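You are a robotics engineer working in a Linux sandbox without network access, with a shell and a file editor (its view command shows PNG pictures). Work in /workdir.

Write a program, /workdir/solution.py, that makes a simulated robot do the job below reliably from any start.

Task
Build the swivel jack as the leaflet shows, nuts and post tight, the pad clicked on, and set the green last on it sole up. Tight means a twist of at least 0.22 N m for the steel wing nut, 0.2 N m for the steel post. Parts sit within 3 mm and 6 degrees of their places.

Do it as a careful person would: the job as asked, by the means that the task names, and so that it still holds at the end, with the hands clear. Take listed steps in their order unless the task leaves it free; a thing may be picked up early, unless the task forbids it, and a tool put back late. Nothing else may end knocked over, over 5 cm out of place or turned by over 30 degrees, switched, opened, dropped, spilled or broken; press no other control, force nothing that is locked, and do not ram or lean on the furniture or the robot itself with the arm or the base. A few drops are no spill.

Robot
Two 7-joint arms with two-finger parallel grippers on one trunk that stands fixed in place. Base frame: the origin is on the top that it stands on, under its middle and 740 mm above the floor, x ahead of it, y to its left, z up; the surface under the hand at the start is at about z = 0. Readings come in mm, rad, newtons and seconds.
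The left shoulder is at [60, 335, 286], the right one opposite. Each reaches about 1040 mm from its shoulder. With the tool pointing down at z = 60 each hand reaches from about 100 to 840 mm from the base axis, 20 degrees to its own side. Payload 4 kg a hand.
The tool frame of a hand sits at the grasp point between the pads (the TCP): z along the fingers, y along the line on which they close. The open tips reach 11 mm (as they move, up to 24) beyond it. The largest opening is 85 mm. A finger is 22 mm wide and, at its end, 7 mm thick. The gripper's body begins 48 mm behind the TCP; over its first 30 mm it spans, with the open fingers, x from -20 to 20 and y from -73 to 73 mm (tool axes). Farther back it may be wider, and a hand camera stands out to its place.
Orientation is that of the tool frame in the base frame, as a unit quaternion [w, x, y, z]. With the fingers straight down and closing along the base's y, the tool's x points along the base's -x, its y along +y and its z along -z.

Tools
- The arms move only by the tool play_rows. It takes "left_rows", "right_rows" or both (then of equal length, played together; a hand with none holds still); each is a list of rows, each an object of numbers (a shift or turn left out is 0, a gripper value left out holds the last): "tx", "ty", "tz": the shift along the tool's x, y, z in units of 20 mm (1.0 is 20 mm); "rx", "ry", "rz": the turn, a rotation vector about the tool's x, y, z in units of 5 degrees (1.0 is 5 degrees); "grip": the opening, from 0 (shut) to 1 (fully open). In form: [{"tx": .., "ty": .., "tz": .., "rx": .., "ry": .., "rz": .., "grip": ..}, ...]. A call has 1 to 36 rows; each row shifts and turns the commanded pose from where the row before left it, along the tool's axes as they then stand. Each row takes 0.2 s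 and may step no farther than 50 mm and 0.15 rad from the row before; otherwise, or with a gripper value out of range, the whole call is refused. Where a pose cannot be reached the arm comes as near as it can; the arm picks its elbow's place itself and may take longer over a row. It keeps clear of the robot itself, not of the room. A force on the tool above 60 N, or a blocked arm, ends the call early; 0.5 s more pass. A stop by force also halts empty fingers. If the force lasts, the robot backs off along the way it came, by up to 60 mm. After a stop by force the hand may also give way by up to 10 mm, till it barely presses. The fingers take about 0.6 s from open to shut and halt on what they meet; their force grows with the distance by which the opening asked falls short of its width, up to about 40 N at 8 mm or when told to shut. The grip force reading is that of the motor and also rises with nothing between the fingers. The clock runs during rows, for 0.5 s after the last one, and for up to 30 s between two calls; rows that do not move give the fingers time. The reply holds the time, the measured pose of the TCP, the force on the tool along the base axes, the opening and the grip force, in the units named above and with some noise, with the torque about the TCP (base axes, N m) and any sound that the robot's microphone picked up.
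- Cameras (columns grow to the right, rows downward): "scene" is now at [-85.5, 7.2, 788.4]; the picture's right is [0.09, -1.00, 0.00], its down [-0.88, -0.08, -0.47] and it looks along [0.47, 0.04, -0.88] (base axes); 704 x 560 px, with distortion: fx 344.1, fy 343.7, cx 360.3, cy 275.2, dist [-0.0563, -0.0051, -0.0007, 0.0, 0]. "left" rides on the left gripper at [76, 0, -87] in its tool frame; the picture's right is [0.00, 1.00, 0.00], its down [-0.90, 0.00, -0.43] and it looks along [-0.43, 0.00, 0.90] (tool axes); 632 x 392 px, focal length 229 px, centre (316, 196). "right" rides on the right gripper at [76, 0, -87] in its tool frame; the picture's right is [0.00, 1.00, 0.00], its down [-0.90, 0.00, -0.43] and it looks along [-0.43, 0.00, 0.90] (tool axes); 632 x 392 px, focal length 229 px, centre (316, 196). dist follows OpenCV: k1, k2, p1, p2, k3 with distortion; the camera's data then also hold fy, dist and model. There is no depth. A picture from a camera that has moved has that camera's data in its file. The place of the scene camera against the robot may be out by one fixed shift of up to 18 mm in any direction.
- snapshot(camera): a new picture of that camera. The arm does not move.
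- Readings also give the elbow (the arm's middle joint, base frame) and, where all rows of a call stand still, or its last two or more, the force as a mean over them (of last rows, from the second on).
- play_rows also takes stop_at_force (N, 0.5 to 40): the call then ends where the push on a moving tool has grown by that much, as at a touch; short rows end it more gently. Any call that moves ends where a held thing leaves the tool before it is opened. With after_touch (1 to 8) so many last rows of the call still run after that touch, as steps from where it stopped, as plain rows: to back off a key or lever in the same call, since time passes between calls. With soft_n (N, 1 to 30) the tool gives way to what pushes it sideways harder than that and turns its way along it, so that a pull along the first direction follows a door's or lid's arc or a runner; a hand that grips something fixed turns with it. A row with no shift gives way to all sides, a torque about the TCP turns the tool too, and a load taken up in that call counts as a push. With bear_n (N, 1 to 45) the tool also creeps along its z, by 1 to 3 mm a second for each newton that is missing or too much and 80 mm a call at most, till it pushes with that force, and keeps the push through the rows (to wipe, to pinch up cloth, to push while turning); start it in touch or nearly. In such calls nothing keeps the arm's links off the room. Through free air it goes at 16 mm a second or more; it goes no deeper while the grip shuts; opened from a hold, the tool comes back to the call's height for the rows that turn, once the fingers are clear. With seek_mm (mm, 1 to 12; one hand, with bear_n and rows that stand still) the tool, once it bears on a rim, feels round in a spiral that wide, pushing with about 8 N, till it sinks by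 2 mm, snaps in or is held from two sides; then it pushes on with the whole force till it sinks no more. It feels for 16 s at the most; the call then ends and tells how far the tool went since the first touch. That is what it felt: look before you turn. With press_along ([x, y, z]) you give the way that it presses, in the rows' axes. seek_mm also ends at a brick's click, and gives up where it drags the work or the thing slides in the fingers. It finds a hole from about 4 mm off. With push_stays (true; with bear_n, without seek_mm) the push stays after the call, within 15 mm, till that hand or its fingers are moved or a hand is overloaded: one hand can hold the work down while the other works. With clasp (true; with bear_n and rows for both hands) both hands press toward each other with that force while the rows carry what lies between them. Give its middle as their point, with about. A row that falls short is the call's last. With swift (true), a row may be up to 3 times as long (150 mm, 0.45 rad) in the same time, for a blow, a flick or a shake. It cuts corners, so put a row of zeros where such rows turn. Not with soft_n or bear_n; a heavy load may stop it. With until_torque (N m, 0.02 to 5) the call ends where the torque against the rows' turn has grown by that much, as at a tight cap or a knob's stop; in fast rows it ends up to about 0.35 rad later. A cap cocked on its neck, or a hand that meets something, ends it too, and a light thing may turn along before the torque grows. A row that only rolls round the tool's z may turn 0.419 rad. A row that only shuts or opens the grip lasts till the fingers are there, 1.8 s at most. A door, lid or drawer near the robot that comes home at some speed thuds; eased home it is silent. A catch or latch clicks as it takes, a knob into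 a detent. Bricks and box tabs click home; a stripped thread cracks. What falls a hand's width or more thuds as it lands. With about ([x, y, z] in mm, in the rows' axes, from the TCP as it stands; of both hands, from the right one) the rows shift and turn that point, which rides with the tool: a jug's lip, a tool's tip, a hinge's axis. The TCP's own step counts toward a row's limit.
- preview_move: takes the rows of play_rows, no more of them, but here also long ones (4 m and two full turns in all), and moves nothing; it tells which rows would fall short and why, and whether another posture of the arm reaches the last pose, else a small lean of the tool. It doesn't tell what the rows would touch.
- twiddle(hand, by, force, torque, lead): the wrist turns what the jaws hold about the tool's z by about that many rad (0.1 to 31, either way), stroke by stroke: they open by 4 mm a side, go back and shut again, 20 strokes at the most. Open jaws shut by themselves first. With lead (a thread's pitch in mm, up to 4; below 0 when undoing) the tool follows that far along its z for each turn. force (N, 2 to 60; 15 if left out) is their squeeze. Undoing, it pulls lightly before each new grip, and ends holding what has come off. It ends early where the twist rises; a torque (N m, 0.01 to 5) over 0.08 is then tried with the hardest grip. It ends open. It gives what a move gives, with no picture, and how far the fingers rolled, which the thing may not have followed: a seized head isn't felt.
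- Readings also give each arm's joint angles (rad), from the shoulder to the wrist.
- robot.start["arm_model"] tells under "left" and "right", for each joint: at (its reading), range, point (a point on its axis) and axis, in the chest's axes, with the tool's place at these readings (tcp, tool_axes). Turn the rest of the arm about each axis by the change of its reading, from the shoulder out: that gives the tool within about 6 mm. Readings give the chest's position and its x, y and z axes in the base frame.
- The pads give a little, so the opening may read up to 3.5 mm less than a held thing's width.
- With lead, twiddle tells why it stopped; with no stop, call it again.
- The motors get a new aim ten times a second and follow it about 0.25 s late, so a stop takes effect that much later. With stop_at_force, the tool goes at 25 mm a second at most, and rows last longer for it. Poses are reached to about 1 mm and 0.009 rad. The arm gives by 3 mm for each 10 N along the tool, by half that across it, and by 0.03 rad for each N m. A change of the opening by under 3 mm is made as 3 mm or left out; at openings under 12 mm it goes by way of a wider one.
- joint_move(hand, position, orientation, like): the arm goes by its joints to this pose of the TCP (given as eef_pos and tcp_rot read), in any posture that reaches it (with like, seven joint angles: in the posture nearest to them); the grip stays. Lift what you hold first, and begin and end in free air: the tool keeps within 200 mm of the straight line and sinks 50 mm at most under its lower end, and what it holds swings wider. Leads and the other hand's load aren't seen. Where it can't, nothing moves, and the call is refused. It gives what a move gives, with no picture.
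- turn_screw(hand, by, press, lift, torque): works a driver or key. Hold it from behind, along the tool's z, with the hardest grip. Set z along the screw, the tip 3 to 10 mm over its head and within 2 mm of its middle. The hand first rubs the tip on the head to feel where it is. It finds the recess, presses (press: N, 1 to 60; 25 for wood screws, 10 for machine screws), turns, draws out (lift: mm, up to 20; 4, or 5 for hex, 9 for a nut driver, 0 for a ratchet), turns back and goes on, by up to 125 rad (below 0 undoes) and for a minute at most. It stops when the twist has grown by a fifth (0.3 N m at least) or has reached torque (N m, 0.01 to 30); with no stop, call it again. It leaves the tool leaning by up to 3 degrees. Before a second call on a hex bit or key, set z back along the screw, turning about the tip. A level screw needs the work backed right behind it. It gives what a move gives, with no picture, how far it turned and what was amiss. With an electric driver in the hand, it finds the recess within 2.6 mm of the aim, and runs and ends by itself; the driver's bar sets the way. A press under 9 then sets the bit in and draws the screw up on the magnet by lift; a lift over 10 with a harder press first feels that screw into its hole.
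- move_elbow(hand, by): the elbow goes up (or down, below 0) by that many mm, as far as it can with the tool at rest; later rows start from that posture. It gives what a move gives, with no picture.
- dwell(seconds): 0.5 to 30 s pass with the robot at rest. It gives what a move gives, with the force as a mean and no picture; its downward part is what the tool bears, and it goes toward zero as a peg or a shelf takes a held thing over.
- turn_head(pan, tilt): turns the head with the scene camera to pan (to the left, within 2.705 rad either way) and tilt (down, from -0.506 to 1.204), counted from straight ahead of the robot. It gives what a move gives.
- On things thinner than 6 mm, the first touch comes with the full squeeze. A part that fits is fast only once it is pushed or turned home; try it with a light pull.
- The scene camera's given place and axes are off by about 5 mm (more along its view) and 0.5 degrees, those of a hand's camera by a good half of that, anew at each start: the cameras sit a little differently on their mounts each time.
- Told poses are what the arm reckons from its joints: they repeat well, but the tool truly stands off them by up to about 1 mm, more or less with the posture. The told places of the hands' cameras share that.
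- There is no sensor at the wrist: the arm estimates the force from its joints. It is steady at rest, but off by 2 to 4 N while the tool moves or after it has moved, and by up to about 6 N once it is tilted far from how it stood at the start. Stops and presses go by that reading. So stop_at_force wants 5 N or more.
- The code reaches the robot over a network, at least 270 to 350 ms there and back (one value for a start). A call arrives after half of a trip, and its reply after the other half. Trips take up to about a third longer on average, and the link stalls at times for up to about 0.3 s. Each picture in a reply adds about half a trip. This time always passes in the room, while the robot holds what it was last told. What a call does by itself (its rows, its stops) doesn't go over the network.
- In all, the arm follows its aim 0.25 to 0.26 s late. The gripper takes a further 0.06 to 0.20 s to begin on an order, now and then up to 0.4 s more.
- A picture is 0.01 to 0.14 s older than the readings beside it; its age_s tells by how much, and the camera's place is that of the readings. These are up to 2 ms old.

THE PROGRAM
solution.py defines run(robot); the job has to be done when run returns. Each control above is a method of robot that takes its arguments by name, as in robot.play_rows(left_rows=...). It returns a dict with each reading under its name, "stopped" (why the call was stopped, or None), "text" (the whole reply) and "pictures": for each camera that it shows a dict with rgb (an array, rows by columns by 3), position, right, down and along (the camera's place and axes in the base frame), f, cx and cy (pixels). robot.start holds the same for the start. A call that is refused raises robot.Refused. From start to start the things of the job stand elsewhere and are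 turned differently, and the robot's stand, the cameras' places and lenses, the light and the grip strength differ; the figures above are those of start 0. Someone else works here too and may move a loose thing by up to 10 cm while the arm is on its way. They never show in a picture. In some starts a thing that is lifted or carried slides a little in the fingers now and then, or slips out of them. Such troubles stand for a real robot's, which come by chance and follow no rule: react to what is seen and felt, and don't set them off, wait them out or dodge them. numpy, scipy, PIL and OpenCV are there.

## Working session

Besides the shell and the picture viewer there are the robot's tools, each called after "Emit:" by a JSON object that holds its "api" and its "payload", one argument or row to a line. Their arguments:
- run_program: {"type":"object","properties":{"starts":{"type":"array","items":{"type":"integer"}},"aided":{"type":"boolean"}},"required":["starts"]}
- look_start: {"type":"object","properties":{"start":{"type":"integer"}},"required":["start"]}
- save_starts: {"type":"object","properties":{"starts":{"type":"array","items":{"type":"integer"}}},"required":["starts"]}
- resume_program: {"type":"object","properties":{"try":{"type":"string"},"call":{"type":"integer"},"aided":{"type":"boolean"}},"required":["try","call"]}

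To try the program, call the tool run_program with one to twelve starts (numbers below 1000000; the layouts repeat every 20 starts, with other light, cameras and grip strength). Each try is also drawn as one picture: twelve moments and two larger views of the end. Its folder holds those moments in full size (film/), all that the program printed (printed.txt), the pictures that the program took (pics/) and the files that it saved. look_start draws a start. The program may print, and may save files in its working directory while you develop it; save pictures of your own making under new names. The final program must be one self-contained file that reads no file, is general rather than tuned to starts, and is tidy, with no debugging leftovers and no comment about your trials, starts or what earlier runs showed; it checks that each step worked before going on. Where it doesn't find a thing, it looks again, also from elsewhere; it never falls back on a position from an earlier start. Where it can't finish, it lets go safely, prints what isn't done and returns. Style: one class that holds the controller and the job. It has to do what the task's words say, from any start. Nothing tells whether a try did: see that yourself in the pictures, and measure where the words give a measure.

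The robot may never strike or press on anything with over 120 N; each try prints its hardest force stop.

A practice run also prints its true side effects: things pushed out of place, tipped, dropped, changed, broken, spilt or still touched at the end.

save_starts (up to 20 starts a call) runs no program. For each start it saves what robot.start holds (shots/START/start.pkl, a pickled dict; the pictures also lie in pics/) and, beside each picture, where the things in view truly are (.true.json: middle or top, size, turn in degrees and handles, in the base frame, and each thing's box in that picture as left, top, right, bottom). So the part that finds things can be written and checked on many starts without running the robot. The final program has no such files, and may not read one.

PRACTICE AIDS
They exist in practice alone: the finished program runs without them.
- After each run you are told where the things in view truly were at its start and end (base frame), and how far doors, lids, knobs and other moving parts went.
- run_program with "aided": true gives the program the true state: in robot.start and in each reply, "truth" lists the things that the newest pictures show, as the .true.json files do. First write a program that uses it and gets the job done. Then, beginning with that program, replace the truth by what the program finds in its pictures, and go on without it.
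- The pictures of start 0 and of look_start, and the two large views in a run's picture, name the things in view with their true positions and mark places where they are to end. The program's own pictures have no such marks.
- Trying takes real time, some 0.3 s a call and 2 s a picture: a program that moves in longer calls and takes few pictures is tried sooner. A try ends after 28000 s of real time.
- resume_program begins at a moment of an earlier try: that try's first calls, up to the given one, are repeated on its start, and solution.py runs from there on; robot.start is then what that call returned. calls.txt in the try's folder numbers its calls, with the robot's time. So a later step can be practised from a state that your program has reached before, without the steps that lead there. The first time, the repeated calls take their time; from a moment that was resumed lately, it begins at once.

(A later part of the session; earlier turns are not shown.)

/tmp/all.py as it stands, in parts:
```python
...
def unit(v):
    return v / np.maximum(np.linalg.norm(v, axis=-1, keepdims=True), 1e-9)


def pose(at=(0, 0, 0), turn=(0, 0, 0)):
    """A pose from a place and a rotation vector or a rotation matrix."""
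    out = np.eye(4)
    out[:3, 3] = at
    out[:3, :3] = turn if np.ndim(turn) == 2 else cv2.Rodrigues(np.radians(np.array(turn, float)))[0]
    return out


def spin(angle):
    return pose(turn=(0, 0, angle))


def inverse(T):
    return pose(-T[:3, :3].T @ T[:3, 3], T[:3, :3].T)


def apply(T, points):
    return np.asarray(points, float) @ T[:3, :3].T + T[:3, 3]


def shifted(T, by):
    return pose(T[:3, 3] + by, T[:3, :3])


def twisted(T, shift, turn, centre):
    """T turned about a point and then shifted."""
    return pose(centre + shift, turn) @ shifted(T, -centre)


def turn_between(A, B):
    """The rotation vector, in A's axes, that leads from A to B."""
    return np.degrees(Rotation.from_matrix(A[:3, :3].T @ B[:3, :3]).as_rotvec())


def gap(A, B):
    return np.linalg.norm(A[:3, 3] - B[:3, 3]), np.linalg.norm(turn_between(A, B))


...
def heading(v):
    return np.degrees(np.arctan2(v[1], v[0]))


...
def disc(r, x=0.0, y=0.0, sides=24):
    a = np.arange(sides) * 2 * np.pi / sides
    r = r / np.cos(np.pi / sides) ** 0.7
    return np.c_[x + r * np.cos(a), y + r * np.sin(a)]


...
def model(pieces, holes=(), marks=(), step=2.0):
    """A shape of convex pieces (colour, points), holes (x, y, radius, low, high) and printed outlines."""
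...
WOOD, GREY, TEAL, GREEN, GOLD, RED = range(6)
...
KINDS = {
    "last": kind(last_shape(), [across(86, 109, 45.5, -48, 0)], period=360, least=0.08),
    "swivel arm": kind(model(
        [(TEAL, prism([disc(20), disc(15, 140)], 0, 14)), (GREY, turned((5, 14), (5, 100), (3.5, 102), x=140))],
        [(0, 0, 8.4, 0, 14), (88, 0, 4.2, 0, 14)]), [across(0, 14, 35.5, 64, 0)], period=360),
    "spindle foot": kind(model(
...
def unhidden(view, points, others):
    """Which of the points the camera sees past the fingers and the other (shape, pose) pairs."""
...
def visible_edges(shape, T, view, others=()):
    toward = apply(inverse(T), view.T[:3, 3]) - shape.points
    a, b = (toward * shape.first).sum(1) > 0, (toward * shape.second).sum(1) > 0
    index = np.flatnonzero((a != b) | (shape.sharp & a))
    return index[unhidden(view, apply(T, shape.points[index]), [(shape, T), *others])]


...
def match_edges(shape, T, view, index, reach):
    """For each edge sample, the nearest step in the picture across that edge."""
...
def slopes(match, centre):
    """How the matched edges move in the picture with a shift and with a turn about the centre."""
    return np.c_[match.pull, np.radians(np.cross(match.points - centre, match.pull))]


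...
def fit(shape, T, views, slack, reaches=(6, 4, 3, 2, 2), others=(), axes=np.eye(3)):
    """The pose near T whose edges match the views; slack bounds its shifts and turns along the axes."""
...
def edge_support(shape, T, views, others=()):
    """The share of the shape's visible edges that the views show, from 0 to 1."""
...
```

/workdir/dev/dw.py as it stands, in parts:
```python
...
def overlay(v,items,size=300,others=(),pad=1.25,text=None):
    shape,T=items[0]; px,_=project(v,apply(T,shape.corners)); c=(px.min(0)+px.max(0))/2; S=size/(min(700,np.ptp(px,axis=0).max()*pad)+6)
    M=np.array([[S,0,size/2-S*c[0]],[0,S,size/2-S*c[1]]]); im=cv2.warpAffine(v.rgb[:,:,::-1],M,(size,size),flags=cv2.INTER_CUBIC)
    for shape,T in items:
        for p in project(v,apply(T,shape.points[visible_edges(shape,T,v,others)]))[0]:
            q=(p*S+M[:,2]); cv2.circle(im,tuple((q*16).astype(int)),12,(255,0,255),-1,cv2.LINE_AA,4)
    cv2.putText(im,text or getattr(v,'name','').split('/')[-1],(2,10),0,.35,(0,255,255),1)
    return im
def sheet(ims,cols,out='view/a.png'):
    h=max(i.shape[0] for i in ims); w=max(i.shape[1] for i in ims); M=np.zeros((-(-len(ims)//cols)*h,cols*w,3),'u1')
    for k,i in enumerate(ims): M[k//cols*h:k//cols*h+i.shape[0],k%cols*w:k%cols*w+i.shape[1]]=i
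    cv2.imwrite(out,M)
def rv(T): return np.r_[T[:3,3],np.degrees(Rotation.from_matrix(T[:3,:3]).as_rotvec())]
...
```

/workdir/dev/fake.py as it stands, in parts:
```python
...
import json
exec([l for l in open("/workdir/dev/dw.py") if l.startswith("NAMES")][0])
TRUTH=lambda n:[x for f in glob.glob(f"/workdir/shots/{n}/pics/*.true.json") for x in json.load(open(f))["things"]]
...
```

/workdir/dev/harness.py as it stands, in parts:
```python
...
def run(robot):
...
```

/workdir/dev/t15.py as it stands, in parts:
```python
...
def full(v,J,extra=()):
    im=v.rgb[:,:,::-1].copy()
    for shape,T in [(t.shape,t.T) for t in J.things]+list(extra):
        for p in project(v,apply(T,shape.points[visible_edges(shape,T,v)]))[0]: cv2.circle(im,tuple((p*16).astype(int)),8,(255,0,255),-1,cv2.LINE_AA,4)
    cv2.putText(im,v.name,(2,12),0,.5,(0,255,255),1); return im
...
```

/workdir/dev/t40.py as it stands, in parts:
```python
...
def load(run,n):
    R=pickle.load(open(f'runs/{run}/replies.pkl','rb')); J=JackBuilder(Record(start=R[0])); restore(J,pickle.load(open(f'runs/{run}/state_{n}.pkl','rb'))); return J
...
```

View /workdir/view/a.png

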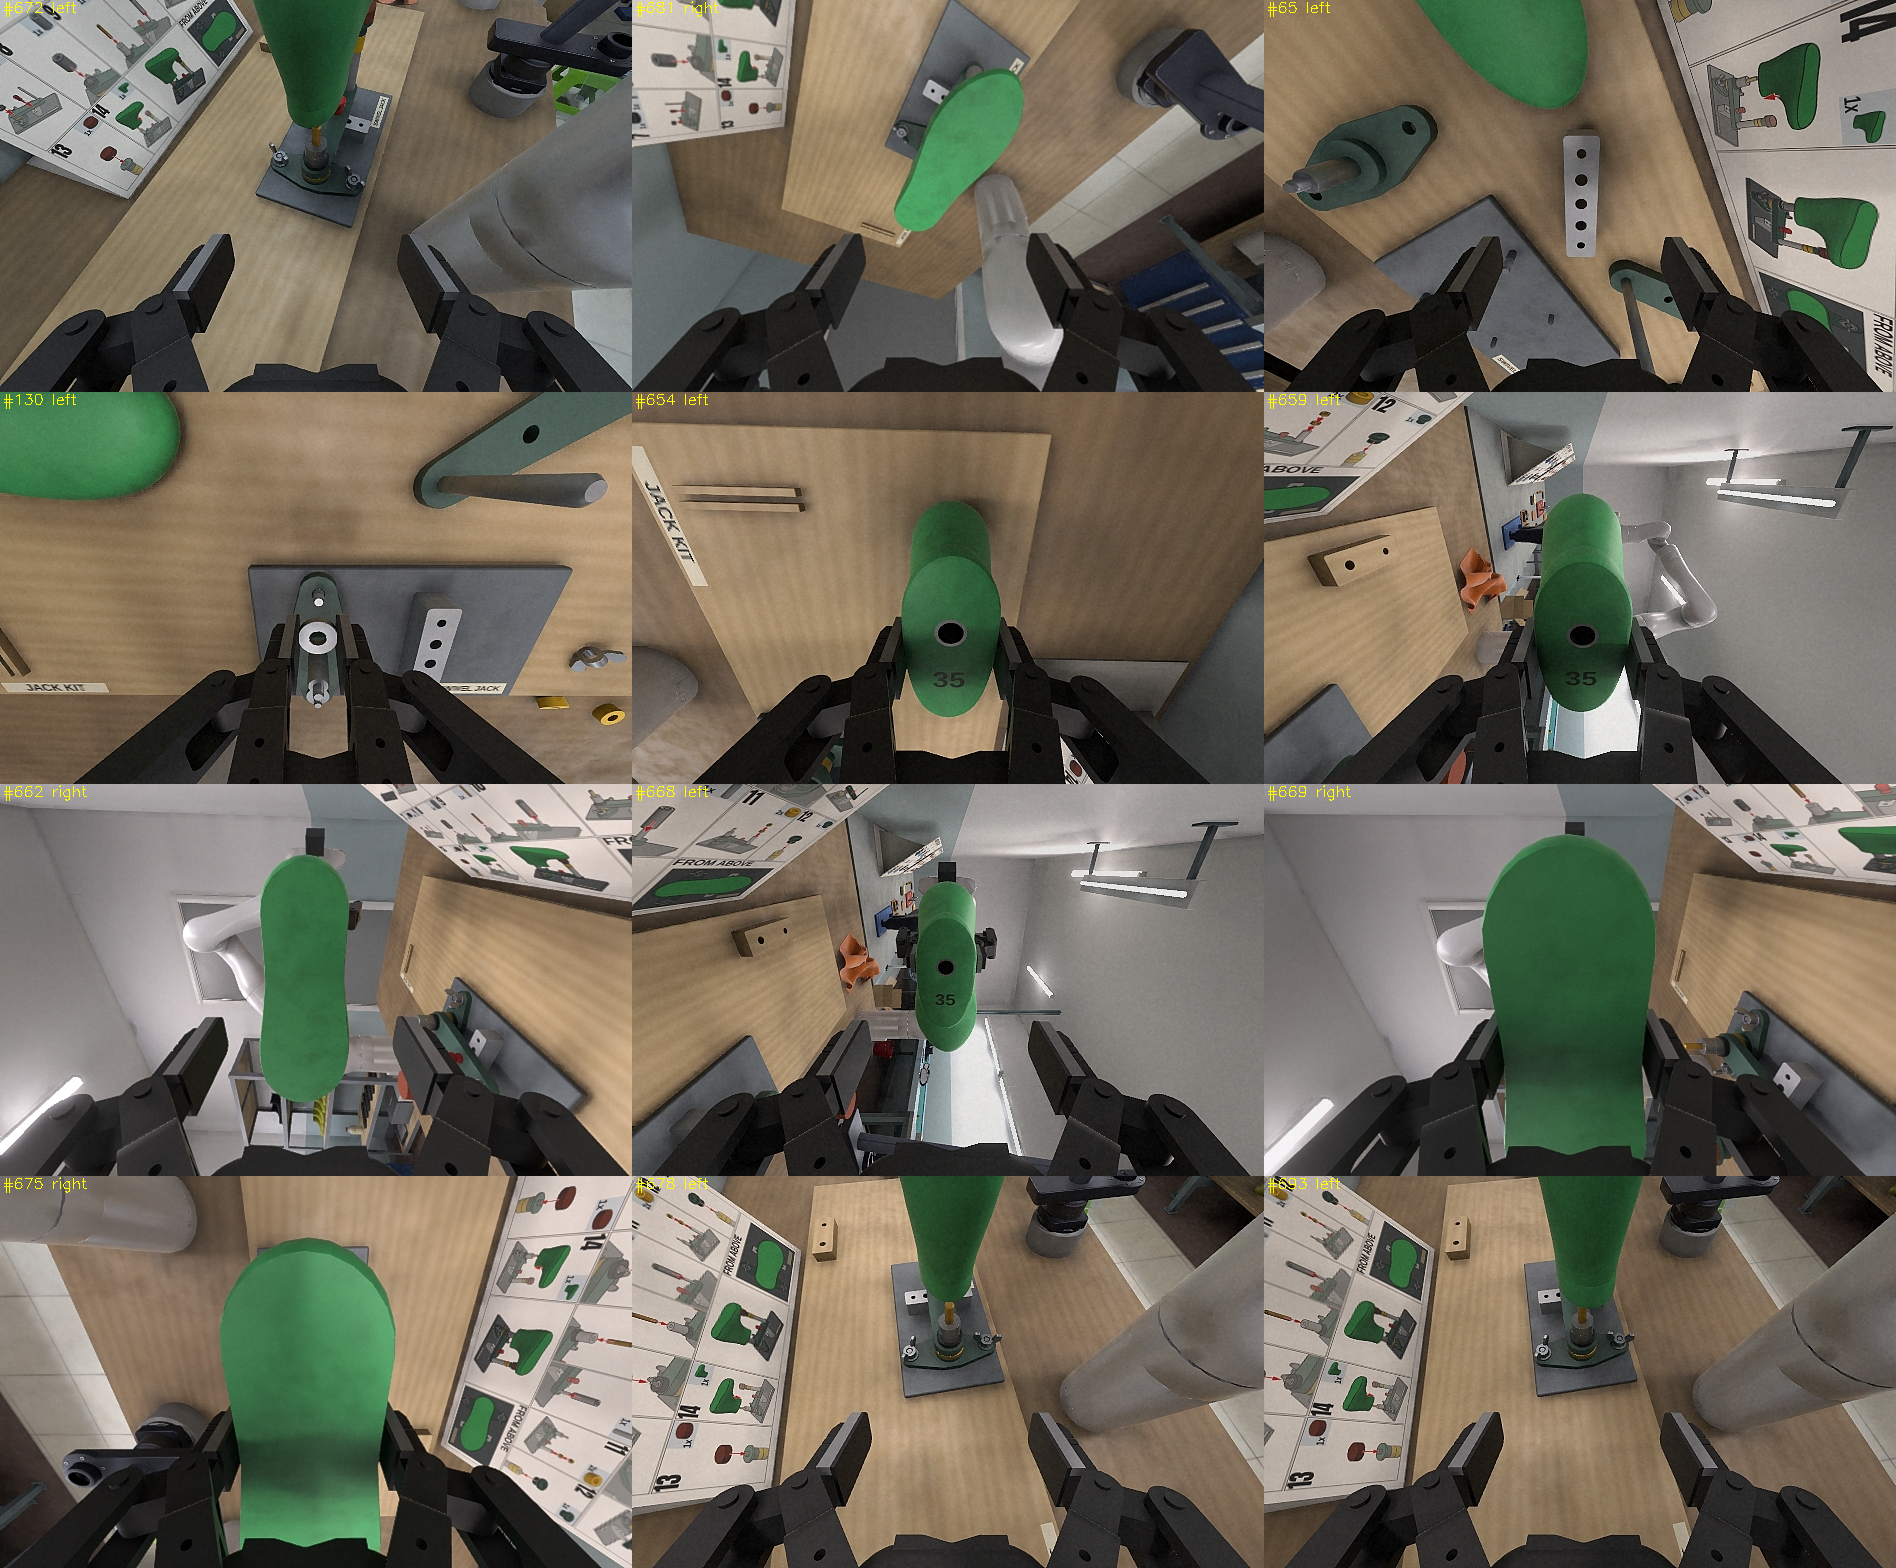

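```bash
cd /workdir; cat > /tmp/l3.py <<'E'
exec(open('/workdir/dev/dw.py').read())
D=pickle.load(open('/tmp/lastviews.pkl','rb'))
for o in D: o['v']=Record(**o['v'])
S=KINDS['last']
def truepose(t):
    R=spin(t['yaw'])@pose(turn=(180,0,0) if t['tilt']>90 else (0,0,0))
    return pose(t['centre'])@R@pose(-S.middle)
groups={}
for o in D:
    t=o['tr']
    if t and t['tilt'] in (0,180): groups.setdefault((o['run'],tuple(t['centre']),t['yaw'],t['tilt']),[]).append(o)
ims=[]
for key,g in groups.items():
    T0=truepose(g[0]['tr']); vs=[o['v'] for o in g]
    T=fit(S,T0,vs,(2,2,.1,.05,.05,2),(5,4,3,2,2))
    print(key,len(g),rv(inverse(T0)@T),edge_support(S,T,vs))
    for o in g: 
        o['T']=T; o['share']=unhidden(o['v'],apply(T,S.skin[::7]),()).mean()
C=[o for o in D if o.get('share',0)>.75]
print(len(C))
def elev(o):
    d=apply(inverse(o['T']),o['v'].T[:3,3])-S.middle; return np.degrees(np.arctan2(d[2],np.hypot(*d[:2]))),heading(d),np.linalg.norm(d)
C.sort(key=lambda o:elev(o)[0])
for o in C[::max(1,len(C)//20)][:20]:
    ims.append(overlay(o['v'],[(S,o['T'])],380,pad=1.1,text='%s %d el%.0f az%.0f d%.0f'%(o['run'][-2:],o['k'],*elev(o))))
sheet(ims,5)
E
python3 /tmp/l3.py
```

```text
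('017_start20', (441.0, 410.0, 66.0), 121.0, 0) 39 [ 0.4 -0.6  0.2 -0.   0.   0.5] 0.2822274812422162
('017_start20', (252.0, 68.0, 218.0), -90.0, 180) 2 [-0.3 -1.4  0.  -0.   0.  -1.2] 0.28880499038081336
('017_start20', (251.0, 68.0, 154.0), -89.0, 180) 1 [-2.3 -0.2 -0.   0.  -0.   0.9] 0.3530246737255457
('017_start21', (469.0, 516.0, 66.0), -14.0, 0) 32 [-0.2  0.3  0.  -0.   0.   1.2] 0.29900231473255595
('017_start21', (251.0, 217.0, 154.0), -89.0, 180) 1 [ 0.2  0.4 -0.  -0.  -0.   1.6] 0.31909994646235185
('017_start22', (459.0, 377.0, 66.0), -90.0, 0) 38 [-0.  -0.1  0.  -0.   0.   0.9] 0.2285940285785498
('017_start22', (459.0, 378.0, 66.0), -90.0, 0) 2 [ 1.  -0.2  0.  -0.   0.   0.3] 0.23177386064490935
('017_start22', (458.0, 378.0, 66.0), -90.0, 0) 1 [-1.1 -1.2 -0.  -0.  -0.  -1.1] 0.2226651492453048
('017_start22', (299.0, 118.0, 154.0), -90.0, 180) 1 [-1.7 -0.2 -0.   0.  -0.   1.3] 0.3107560434863852
('017_start24', (409.0, 427.0, 66.0), -90.0, 0) 47 [-0.3  0.1  0.1  0.  -0.   0.8] 0.24585876557532205
('017_start25', (406.0, 499.0, 66.0), 100.0, 0) 40 [ 0.7 -0.5  0.   0.   0.   0.3] 0.32135765277203526
('017_start25', (252.0, 167.0, 154.0), -89.0, 180) 1 [-2.5 -0.3 -0.   0.   0.   0.9] 0.35951583413198973
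('017_start26', (518.0, 468.0, 66.0), 81.0, 0) 29 [ 0.6 -1.   0.  -0.   0.   0.8] 0.2023768952737243
('017_start26', (518.0, 469.0, 66.0), 81.0, 0) 1 [ 0.7 -0.2  0.  -0.   0.   0.6] 0.16720046500103858
('017_start26', (515.0, 397.0, 66.0), 60.0, 0) 2 [-0.7  0.2 -0.   0.  -0.   0.5] 0.20223840093608422
('017_start26', (515.0, 398.0, 66.0), 60.0, 0) 1 [ 0.9 -0.   0.   0.  -0.   0.7] 0.17589319195905476
('017_start26', (302.0, 119.0, 154.0), -89.0, 180) 1 [-0.8 -0.2 -0.   0.  -0.   1.4] 0.2688744288716148
('017_start23', (502.0, 475.0, 66.0), -54.0, 0) 25 [ 0.  -0.4 -0.  -0.  -0.   0.2] 0.22194911834341358
('017_start27', (424.0, 480.0, 66.0), 93.0, 0) 25 [ 0.3 -0.9  0.1 -0.   0.   0.3] 0.20035848556528954
('017_start28', (453.0, 507.0, 66.0), 62.0, 0) 8 [ 0.1  0.3  0.1 -0.   0.   0.6] 0.3261171539609062
('017_start28', (452.0, 507.0, 66.0), 62.0, 0) 1 [0. 0. 0. 0. 0. 0.] 0.0
37
```

View /workdir/view/a.png

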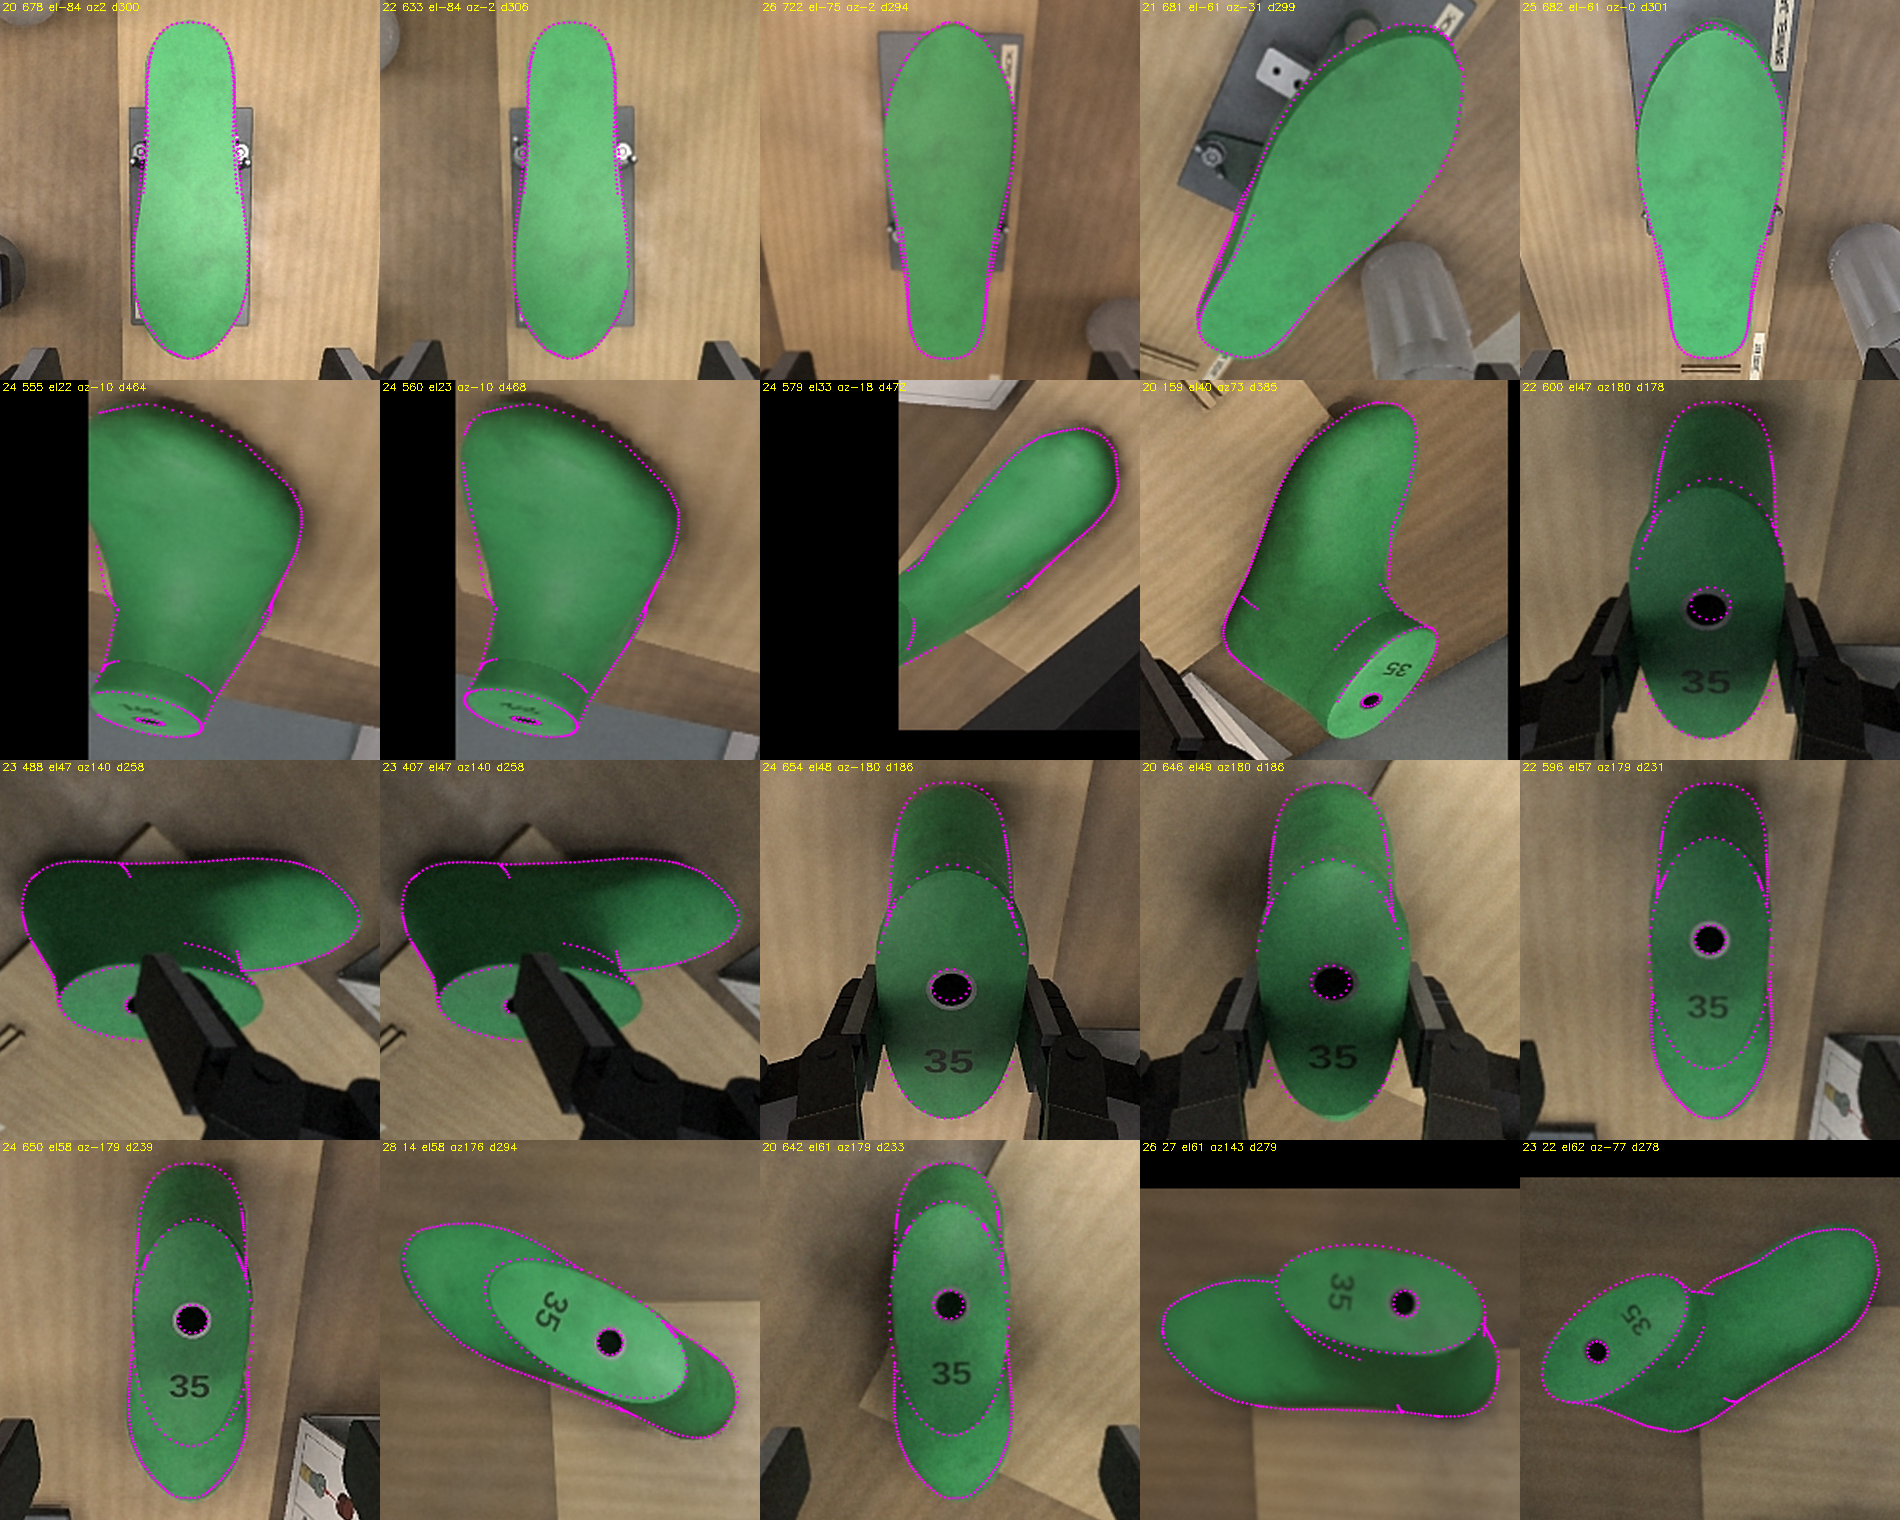

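```bash
cd /workdir; cat > dev/lastfit.py <<'E'
exec(open('/workdir/dev/dw.py').read())
D=pickle.load(open('/tmp/lastviews.pkl','rb'))
for o in D: o['v']=Record(**o['v'])
S0=KINDS['last']
HZ=[0,12,38,65,88]; FX=[-60,-35,-15,0,14,30,48,64,80,95,105,111]
P=dict(heel=np.array([(-106,0,27.5,3),(-112,-4,29.5,2.8),(-111,5,28,2.5),(-105,3,25,2.2),(-100,-7.5,22.3,2)],float),
 neck=np.array([-100,-7.5,22.5,2.]),
 fore=np.array([(0,29,0,60),(0,30,0,68),(0,33,0,72),(0,35.5,0,71),(0,37,0,57),(0,39.5,0,46),(0,40,0,42),(0,39,0,38),(0,34.5,1,34),(0,25.5,5,30.5),(0,17.5,5,27),(0,6,7,19)],float),
 side=np.array([.86,.97,.92,.72,.35]), hole=np.array([-65.5,0,5.5]))
SIG=dict(heel=np.tile([3,3,3,.5],(5,1)),neck=np.array([3,3,3,.2]),fore=np.tile([4,3,2,5],(len(FX),1)),side=np.full(5,.1),hole=np.array([2,.01,1]))
keys=list(P); flat=lambda P:np.concatenate([np.ravel(P[k]) for k in keys])
def unflat(x):
    o={};i=0
    for k in keys: o[k]=x[i:i+P[k].size].reshape(P[k].shape); i+=P[k].size
    return o
def pieces_of(p):
    def heel(z, back, front, wide, fullness):
        a=np.arange(28)*2*np.pi/28; around=np.c_[np.cos(a),np.sin(a)]
        x, y = (np.sign(around) * np.abs(around) ** (2 / fullness)).T
        return np.c_[(back + front) / 2 + (front - back) / 2 * x, wide * y, np.full(28, z)]
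    s=p['side']; side=list(zip([s[0],s[1],1,s[2],s[3],s[4]],[0,.1,.3,.55,.8,.97]))
    def forefoot(x, off, wide, low, high): return [(x, off+sign * wide * y, low + (high - low) * z) for y, z in side for sign in (-1, 1)]
    rear=[heel(z,*r) for z,r in zip(HZ,p['heel'])]; neck=[heel(z,*p['neck']) for z in (85,109)]
    f=[forefoot(x,*r) for x,r in zip(FX,p['fore'])]
    return [np.vstack(q) for q in (rear,neck,f[:2],f[1:4],f[3:5],f[4:6],f[5:])]
def allpts(x):
    p=unflat(x); return np.vstack(pieces_of(p)+[np.c_[disc(p['hole'][2],*p['hole'][:2],16),np.full(16,109)]])
def build(x):
    p=unflat(x); S=model([(GREEN,q) for q in pieces_of(p)],[(*p['hole'],None,109)],step=3)
    A=allpts(x); t=unit(S.tangents); W=np.zeros((len(S.points),len(A)))
    for i,(q,d) in enumerate(zip(S.points,t)):
        r=A-q; s=r@d; on=np.flatnonzero(np.linalg.norm(r-s[:,None]*d,axis=1)<1e-3)
        lo=on[s[on]<=0]; hi=on[s[on]>0]; a=lo[s[lo].argmax()]; b=hi[s[hi].argmin()]; w=-s[a]/(s[b]-s[a]); W[i,a]=1-w; W[i,b]=w
    dA=np.stack([(allpts(x+1e-3*e)-A)/1e-3 for e in np.eye(len(x))],-1)
    S.dp=np.einsum('ij,jkl->ikl',W,dA); return S
def truepose(t,roll): return pose(t['centre'])@spin(t['yaw'])@pose(turn=(roll,0,0))@pose((0,0,-54.5))
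groups={}
for o in D:
    t=o['tr']
    if t and (t['tilt']<1 or t['tilt']>177 or 88<t['tilt']<92): groups.setdefault((o['run'],tuple(t['centre']),t['yaw'],t['tilt']),[]).append(o)
G=[]
for key,g in groups.items():
    t=g[0]['tr']; vs=[o['v'] for o in g]
    for v in vs:
        f=v.rgb.astype('f4')/255; gr=cv2.GaussianBlur(f[...,1]-(f[...,0]*.6+f[...,2]*.4),(0,0),.6)
        v.tones=np.dstack([gr*2.0,v.tones[...,1]*.25,gr*0]).astype('f4')
    Ts=[fit(S0,truepose(t,r),vs,(2,2,1,1,1,2) if t['tilt'] else (2,2,.1,.05,.05,2),(6,5,4,3,2,2)) for r in ((0,) if t['tilt']<1 else (180,) if t['tilt']>170 else (90,-90))]
    T=max(Ts,key=lambda T:edge_support(S0,T,vs)); r=[r for r in (0,90,-90,180) if gap(T,truepose(t,r))[1]<20]
    vs=[v for v in vs if unhidden(v,apply(T,S0.skin[::7]),()).mean()>.3]
    if vs and r and edge_support(S0,T,vs)>.15: G.append(Record(T=T,T0=truepose(t,r[0]),vs=vs,tilt=t['tilt'],run=key[0]))
print(len(G),sum(len(g.vs) for g in G))
x0=flat(P); x=x0.copy(); sig=flat(SIG); n=len(x); NV=sum(len(g.vs) for g in G)
for g in G:
    for v in g.vs: v.off=np.zeros(3); v.T0=v.T.copy()
for it,reach in enumerate((5,4,4,3,3,3,2,2,2,2)):
    S=build(x); N=n+6*len(G)+3*NV; H=np.zeros((N,N)); b=np.zeros(N); iv=n+6*len(G)
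    H[:n,:n]+=np.diag(1/sig**2); b[:n]+=(x0-x)/sig**2
    # smoothness of the forefoot's centre line
    i0=P['heel'].size+4
    for j in range(1,len(FX)-1):
        r=np.zeros(N); h1,h2=FX[j]-FX[j-1],FX[j+1]-FX[j]; r[i0+4*(j-1)]=1/h1; r[i0+4*j]=-1/h1-1/h2; r[i0+4*(j+1)]=1/h2; r*=30
        H+=np.outer(r,r); b-=r*(r[:n]@x)
    for k,g in enumerate(G):
        ig=n+6*k; c=apply(g.T,(0,0,54.5)); s=np.array([3,3,.15,.05,.05,1.] if g.tilt<1 else [3,3,.4,.5,.5,1] if g.tilt>170 else [3,3,3,2,2,2.])
        e=np.r_[apply(g.T0,(0,0,54.5))-c,g.T[:3,:3]@turn_between(g.T,g.T0)]
        H[ig:ig+6,ig:ig+6]+=np.diag(1/s**2); b[ig:ig+6]+=e/s**2
        for v in g.vs:
            H[iv:iv+3,iv:iv+3]+=np.eye(3)/.5**2; b[iv:iv+3]-=v.off/.5**2
            idx=visible_edges(S,g.T,v)
            if len(idx)>10:
                m=match_edges(S,g.T,v,idx,reach); w=m.strength*m.length*.1/(1+(m.miss/(.3*reach))**2)
                J=np.c_[np.einsum('ij,ijk->ik',m.pull@g.T[:3,:3],S.dp[idx]),slopes(m,c),-m.pull]; ii=np.r_[0:n,ig:ig+6,iv:iv+3]
                H[np.ix_(ii,ii)]+=(J.T*w)@J; b[ii]+=(J.T*w)@m.miss
            iv+=3
    d=np.linalg.solve(H,b)*1.2; x=x+d[:n]; iv=n+6*len(G)
    for k,g in enumerate(G):
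        g.T=twisted(g.T,d[n+6*k:n+6*k+3],d[n+6*k+3:n+6*k+6],apply(g.T,(0,0,54.5)))
        for v in g.vs: v.off+=d[iv:iv+3]; v.T=shifted(v.T0,v.off); iv+=3
    print(it,np.abs(d[:n]).max().round(2),np.mean([edge_support(S,g.T,g.vs[:6]) for g in G]).round(3))
S=build(x); p=unflat(x)
for k in keys: print(k); print(p[k])
for g in G: print(g.run,g.tilt,len(g.vs),rv(inverse(g.T0)@g.T@pose((0,0,54.5)))-(0,0,54.5,0,0,0),round(edge_support(S,g.T,g.vs),2))
print(S.corners.min(0),S.corners.max(0))
C=[(g,v) for g in G for v in g.vs if unhidden(v,apply(g.T,S.skin[::7]),()).mean()>.7]
def elev(g,v):
    d=apply(inverse(g.T),v.T[:3,3])-S.middle; return np.degrees(np.arctan2(d[2],np.hypot(*d[:2]))),heading(d),np.linalg.norm(d)
C.sort(key=lambda c:elev(*c)[0]); print(len(C))
sheet([overlay(v,[(S,g.T)],380,pad=1.1,text='%s %s el%.0f az%.0f d%.0f'%(g.run[-2:],v.name,*elev(g,v))) for g,v in [C[i] for i in np.linspace(0,len(C)-1,20).astype(int)]],5)
E
time python3 dev/lastfit.py
```

```text
45 128
0 7.42 0.201
1 3.43 0.312
2 2.33 0.315
3 2.36 0.331
4 1.45 0.333
5 1.29 0.33
6 2.61 0.325
7 1.27 0.341
8 1.26 0.346
9 1.26 0.346
heel
[[-105.     1.2   28.2    3.5]
 [-110.6   -8.2   30.5    2.6]
 [-110.4    2.8   28.6    2.6]
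 [-103.9    6.5   24.6    2.4]
 [ -99.1   -7.    22.4    2.3]]
neck
[-99.7  -8.7  21.6   2.4]
fore
[[-0.1 29.1  0.1 60. ]
 [-0.2 29.1  1.7 69.1]
 [-0.2 30.7  0.9 74. ]
 [-0.2 33.5  0.7 63.1]
 [-0.2 36.1  1.1 54.9]
 [ 0.  39.1  2.  47.3]
 [ 0.5 39.8  2.2 42.9]
 [ 1.2 38.2  2.1 38.3]
 [ 2.  33.8  3.1 34.3]
 [ 2.9 25.8  5.4 31.3]
 [ 3.6 16.2  7.2 28.4]
 [ 3.9  4.9  8.5 23.4]]
side
[1.  1.  1.  0.8 0.5]
hole
[-64.9   0.    7.1]
017_start20 0 8 [-0.4 -1.   0.1  0.  -0.  -0.2] 0.32
017_start20 90 1 [-1.1 -0.6 -1.8 -0.  -0.5 -0.5] 0.41
017_start20 90 2 [-0.2 -0.2 -0.1  0.4  0.1 -0.4] 0.31
017_start20 180 2 [-0.8 -0.8 -0.1 -0.3 -0.2 -0. ] 0.31
017_start20 180 1 [-1.3 -0.7 -0.1 -0.  -0.   0.4] 0.57
017_start21 0 8 [-0.2 -0.3  0.1  0.   0.   0.5] 0.36
017_start21 90 1 [-0.1 -0.4  0.6  0.2  0.4 -0.8] 0.39
017_start21 90 1 [-0.4 -0.9  0.2 -0.2 -0.7 -1. ] 0.4
017_start21 89 1 [-0.2 -0.9 -0.3 -0.2  0.6 -1. ] 0.35
017_start21 90 2 [-0.4 -1.2 -0.4  0.4  0.2 -0.9] 0.39
017_start21 179 1 [ 0.4  0.4 -0.1  0.   0.2 -0.1] 0.44
017_start21 179 1 [ 1.9 -0.7 -0.   0.1 -0.1 -0. ] 0.35
017_start21 180 1 [-0.1 -0.  -0.  -0.  -0.   0.2] 0.36
017_start22 0 7 [-1.  -0.5  0.   0.   0.   0.2] 0.37
017_start22 0 1 [ 0.1 -0.8 -0.  -0.   0.   0.1] 0.33
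017_start22 0 1 [-0.6 -1.  -0.   0.  -0.   0.3] 0.19
017_start22 90 1 [ 0.2 -1.1 -0.6  0.9  0.2 -1.3] 0.23
017_start22 90 1 [-1.2 -0.3 -1.6  0.3  0.  -0.5] 0.36
017_start22 90 1 [-1.7 -0.2 -0.6 -0.1 -0.9 -0.6] 0.26
017_start22 90 2 [-0.9  0.3 -0.5  0.3  0.2 -0.6] 0.28
017_start22 179 2 [ 0.6 -0.6 -0.2 -0.2 -0.3 -0.2] 0.27
017_start22 180 1 [-1.  -1.  -0.  -0.  -0.   0.3] 0.54
017_start24 0 20 [0.  0.2 0.1 0.  0.  0.2] 0.41
017_start24 90 2 [ 0.2  0.1 -1.2  0.2  0.8 -0.7] 0.33
017_start24 90 1 [-0.  -0.3 -1.3 -0.2  0.2 -0.6] 0.24
017_start24 90 2 [-0.  -0.4 -0.5  0.2  0.  -0.7] 0.27
017_start24 178 2 [ 0.3  0.1 -0.2  0.3 -0.3  0. ] 0.26
017_start25 0 10 [ 0.2 -1.3  0.1 -0.  -0.  -0.3] 0.38
017_start25 90 2 [ 0.5 -0.6 -0.4  0.1 -0.7 -0.4] 0.39
017_start25 90 1 [-0.5 -0.4 -0.1 -0.1  0.4 -0.3] 0.38
017_start25 90 2 [-0.2 -1.3 -0.6 -0.   0.3 -0.1] 0.38
017_start25 179 1 [-0.9 -0.6 -0.4 -0.   0.6 -0. ] 0.44
017_start25 179 1 [-0.4  0.2 -0.   0.2  0.   0.1] 0.3
017_start25 180 1 [ 0.3 -0.4 -0.1 -0.  -0.2  0.1] 0.53
017_start26 0 7 [ 1.1 -1.7  0.  -0.  -0.   0. ] 0.29
017_start26 0 2 [ 0.6 -0.2 -0.  -0.  -0.   0.3] 0.3
017_start26 0 1 [ 0.8 -0.5  0.  -0.  -0.  -0.1] 0.29
017_start26 90 2 [ 0.1 -0.2 -0.7 -0.6 -0.6 -0.4] 0.34
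017_start26 90 1 [-0.2 -0.7 -0.1 -0.2  0.7 -0.5] 0.35
017_start26 90 2 [-0.1 -0.1 -0.5 -0.4  0.5 -0.3] 0.33
017_start26 179 2 [-0.  -0.3 -0.2  0.2  0.6 -0.1] 0.32
017_start26 180 1 [-0.5 -1.  -0.  -0.  -0.   0.2] 0.53
017_start23 0 11 [-0.4 -0.3  0.   0.  -0.  -0.1] 0.29
017_start27 0 4 [-0.7 -1.8  0.  -0.   0.  -0.2] 0.31
017_start28 0 3 [-0.4 -0.4  0.  -0.   0.  -0. ] 0.32
[-110.6  -39.3    0. ] [111.   40.3 109. ]
60
real	0m11.257s
user	0m9.464s
sys	0m1.582s
```

View /workdir/view/a.png

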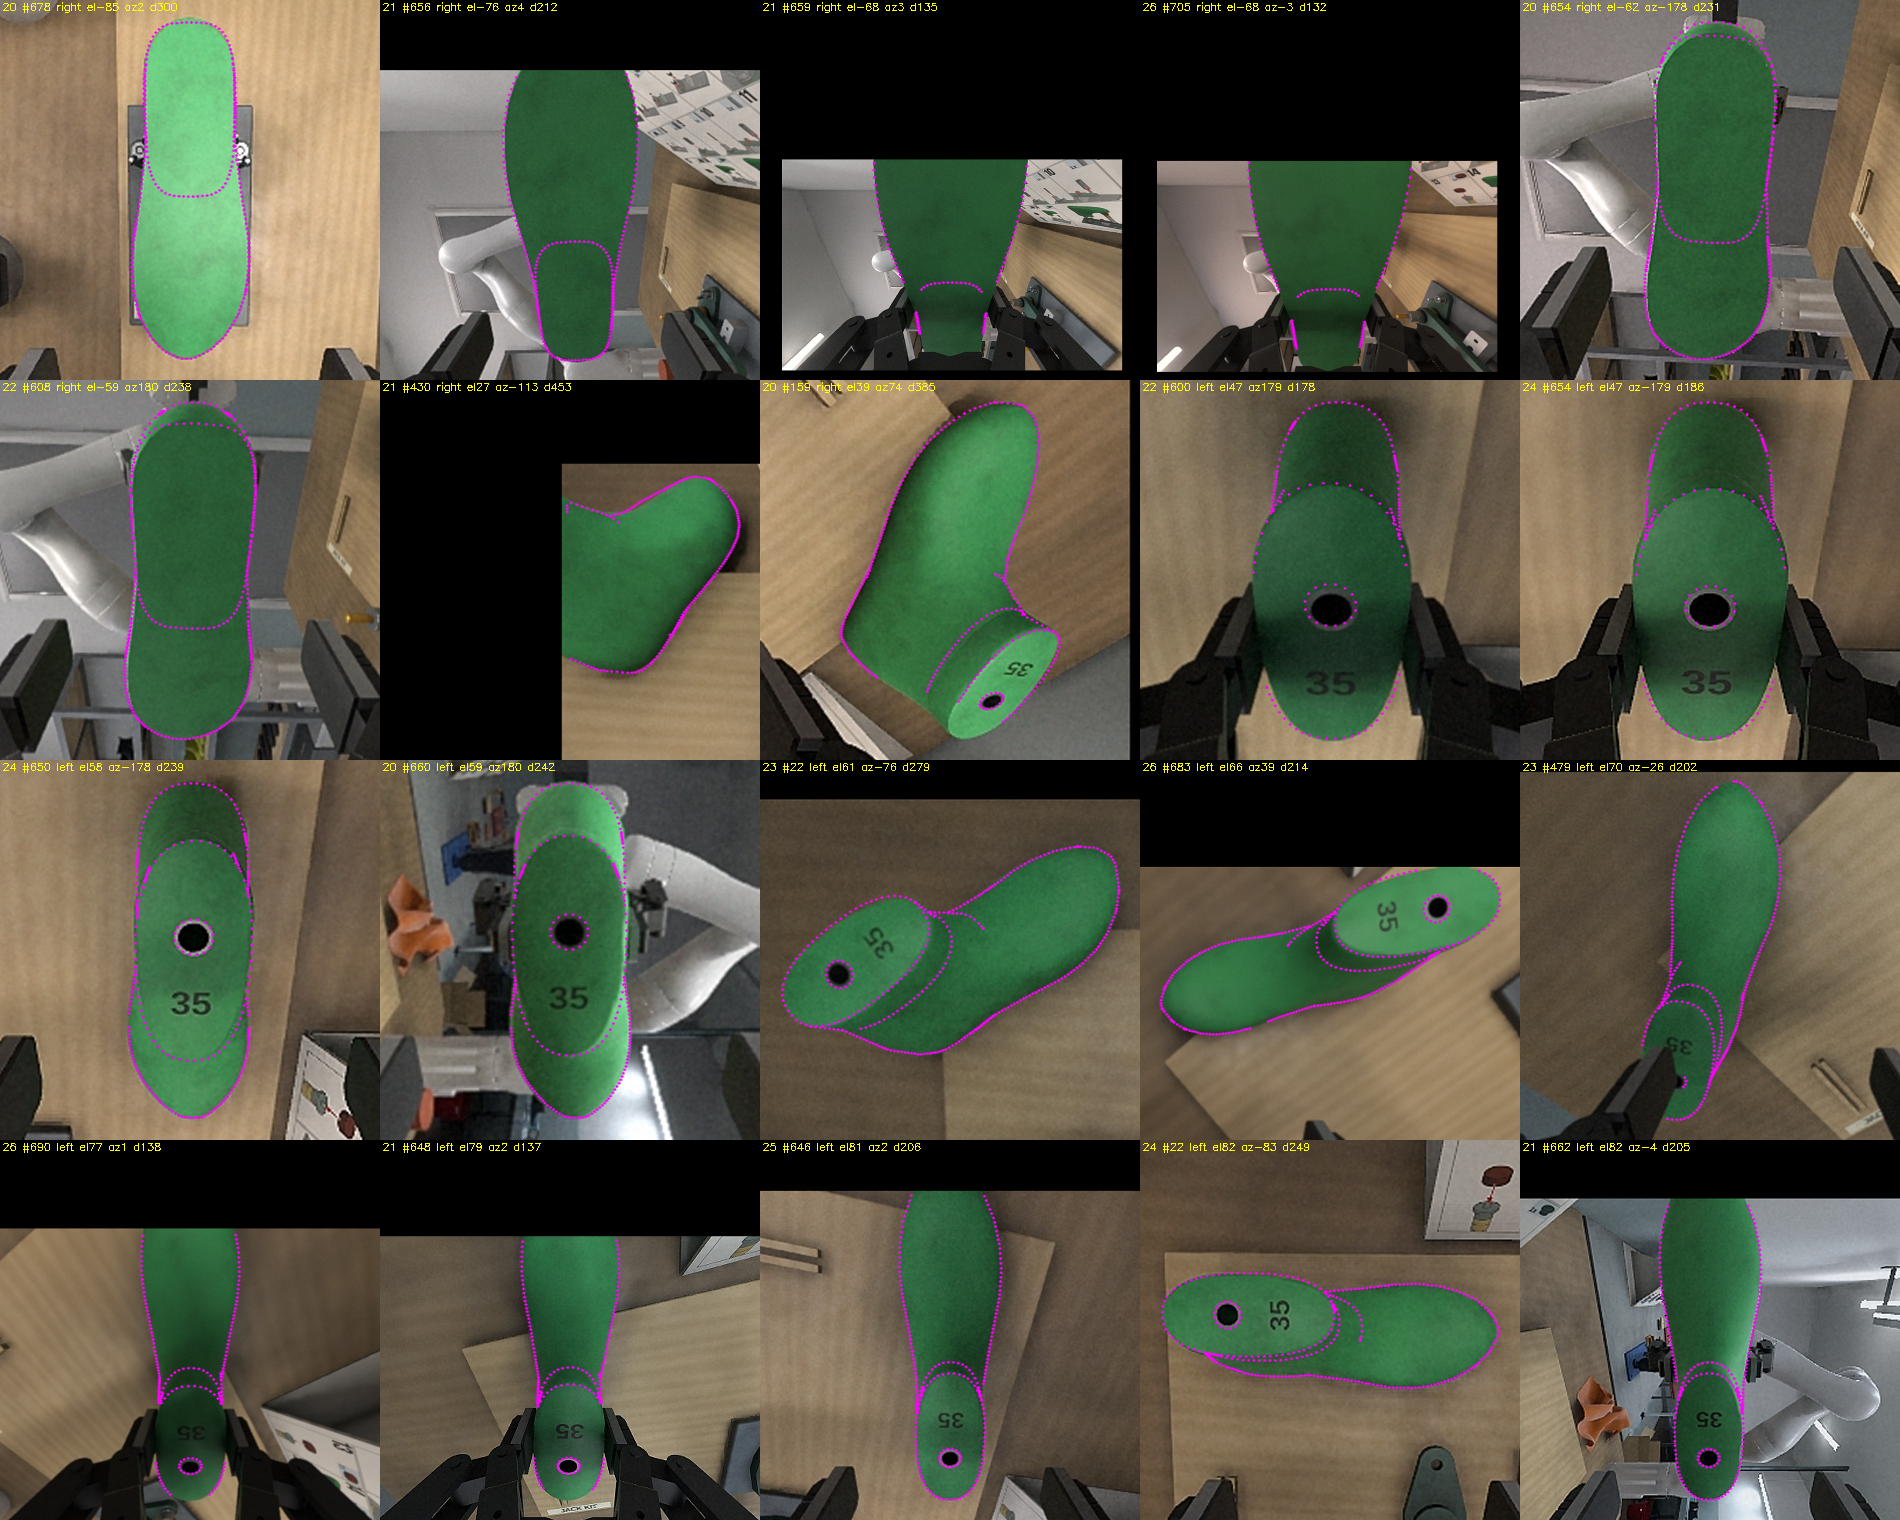

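```bash
cd /workdir; python3 - <<'E'
s=open('dev/lastfit.py').read()
a=s.index('HZ=['); b=s.index('keys=list(P)')
s=s[:a]+'''HZ=[0,9,24,42,65]; FX=[-45,-20,0,14,30,48,64,80,95,105,111]
P=dict(heel=np.array([(-107,33,27.5),(-111,34,30),(-112,35,30.5),(-110,35,28.5),(-104,38,25)],float),
 neck=np.array([-100,46,22.5,-8,46,88.]), brow=np.array([3.,25]),
 fore=np.array([(0,29.5,0,60),(0,31,0,68),(0,33.5,0,63),(0,36,0,55),(0,39,0,47),(.5,40,0,43),(1.2,38,1,38),(2,34,2,34),(3,26,4,31),(3.6,16,7,28),(4,5,8,23)],float),
 side=np.array([.92,.99,.96,.8,.5]), hole=np.array([-65.5,0,7]))
SIG=dict(heel=np.tile([3,5,3],(5,1)),neck=np.array([3,5,3,3,5,3]),brow=np.array([4,3]),fore=np.array([[4 if x>0 else .3,3,2 if x>50 else .001,5] for x in FX]),side=np.full(5,.1),hole=np.array([2,.01,1]))
'''+s[b:]
a=s.index('def pieces_of'); b=s.index('def allpts')
s=s[:a]+'''def pieces_of(p):
    def cap(z, end, length, wide):
        a=np.radians(np.arange(-90,91,15))
        return np.c_[end+length*(1-np.cos(a)), wide*np.sin(a), np.full(13,z)]
    s=p['side']; side=list(zip([s[0],s[1],1,s[2],s[3],s[4]],[0,.1,.3,.55,.8,.97]))
    def forefoot(x, off, wide, low, high): return [(x, off+sign * wide * y, max(low,0) + (high - low) * z) for y, z in side for sign in (-1, 1)]
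    n=p['neck']; nk=lambda z:[cap(z,*n[:3]),cap(z,n[3],-n[4],n[2])]
    f=[forefoot(x,*r) for x,r in zip(FX,p['fore'])]
    rear=[cap(z,*r) for z,r in zip(HZ,p['heel'])]+nk(n[5])+[f[0],cap(65,p['brow'][0],-n[4],p['brow'][1])]; neck=nk(n[5]-3)+nk(109)
    return [np.vstack(q) for q in (rear,neck,f[:3],f[2:5],f[4:])]
'''+s[b:]
s=s.replace("i0=P['heel'].size+4","i0=P['heel'].size+8").replace("(5,4,4,3,3,3,2,2,2,2)","(5,4,4,3,3,3,3,3,2,2,2,2,2,2)")
s=s.replace("f=v.rgb.astype('f4')/255;","f=v.rgb.astype('f4')/255;").replace("gr*2.0","gr*4.0")
open('dev/lastfit.py','w').write(s)
E
time python3 dev/lastfit.py | grep -v "^017"
```

```text
47 131
0 10.47 0.335
1 2.92 0.454
2 3.44 0.493
3 1.76 0.514
4 2.76 0.519
5 1.71 0.524
6 1.51 0.528
7 1.61 0.528
8 1.64 0.527
9 0.95 0.528
10 0.83 0.529
11 1.2 0.529
12 1.13 0.53
13 1.91 0.53
heel
[[-106.9   29.4   28.2]
 [-110.5   31.2   29.6]
 [-111.8   30.6   28.6]
 [-110.    34.7   27.1]
 [-104.1   36.1   24.8]]
neck
[-99.9  31.2  21.2  -6.7  42.7  87.1]
brow
[ 7.6 24.3]
fore
[[-0.1 28.8  0.  55.5]
 [-0.1 29.9 -0.  70.8]
 [-0.2 33.6  0.  56.9]
 [-0.2 36.4  0.  49.6]
 [ 0.  38.9  0.  44.2]
 [ 0.6 39.6  0.  40.7]
 [ 1.2 38.4  1.  34.8]
 [ 2.  33.8  2.1 31.8]
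 [ 2.9 25.6  4.7 29.3]
 [ 3.6 15.9  7.  27.5]
 [ 4.   4.5  8.5 23.2]]
side
[1.  1.  1.  0.9 0.6]
hole
[-65.    0.    7.1]
[-111.8  -39.     0. ] [111.   40.2 109. ]
64
real	0m12.716s
user	0m10.667s
sys	0m1.657s
```

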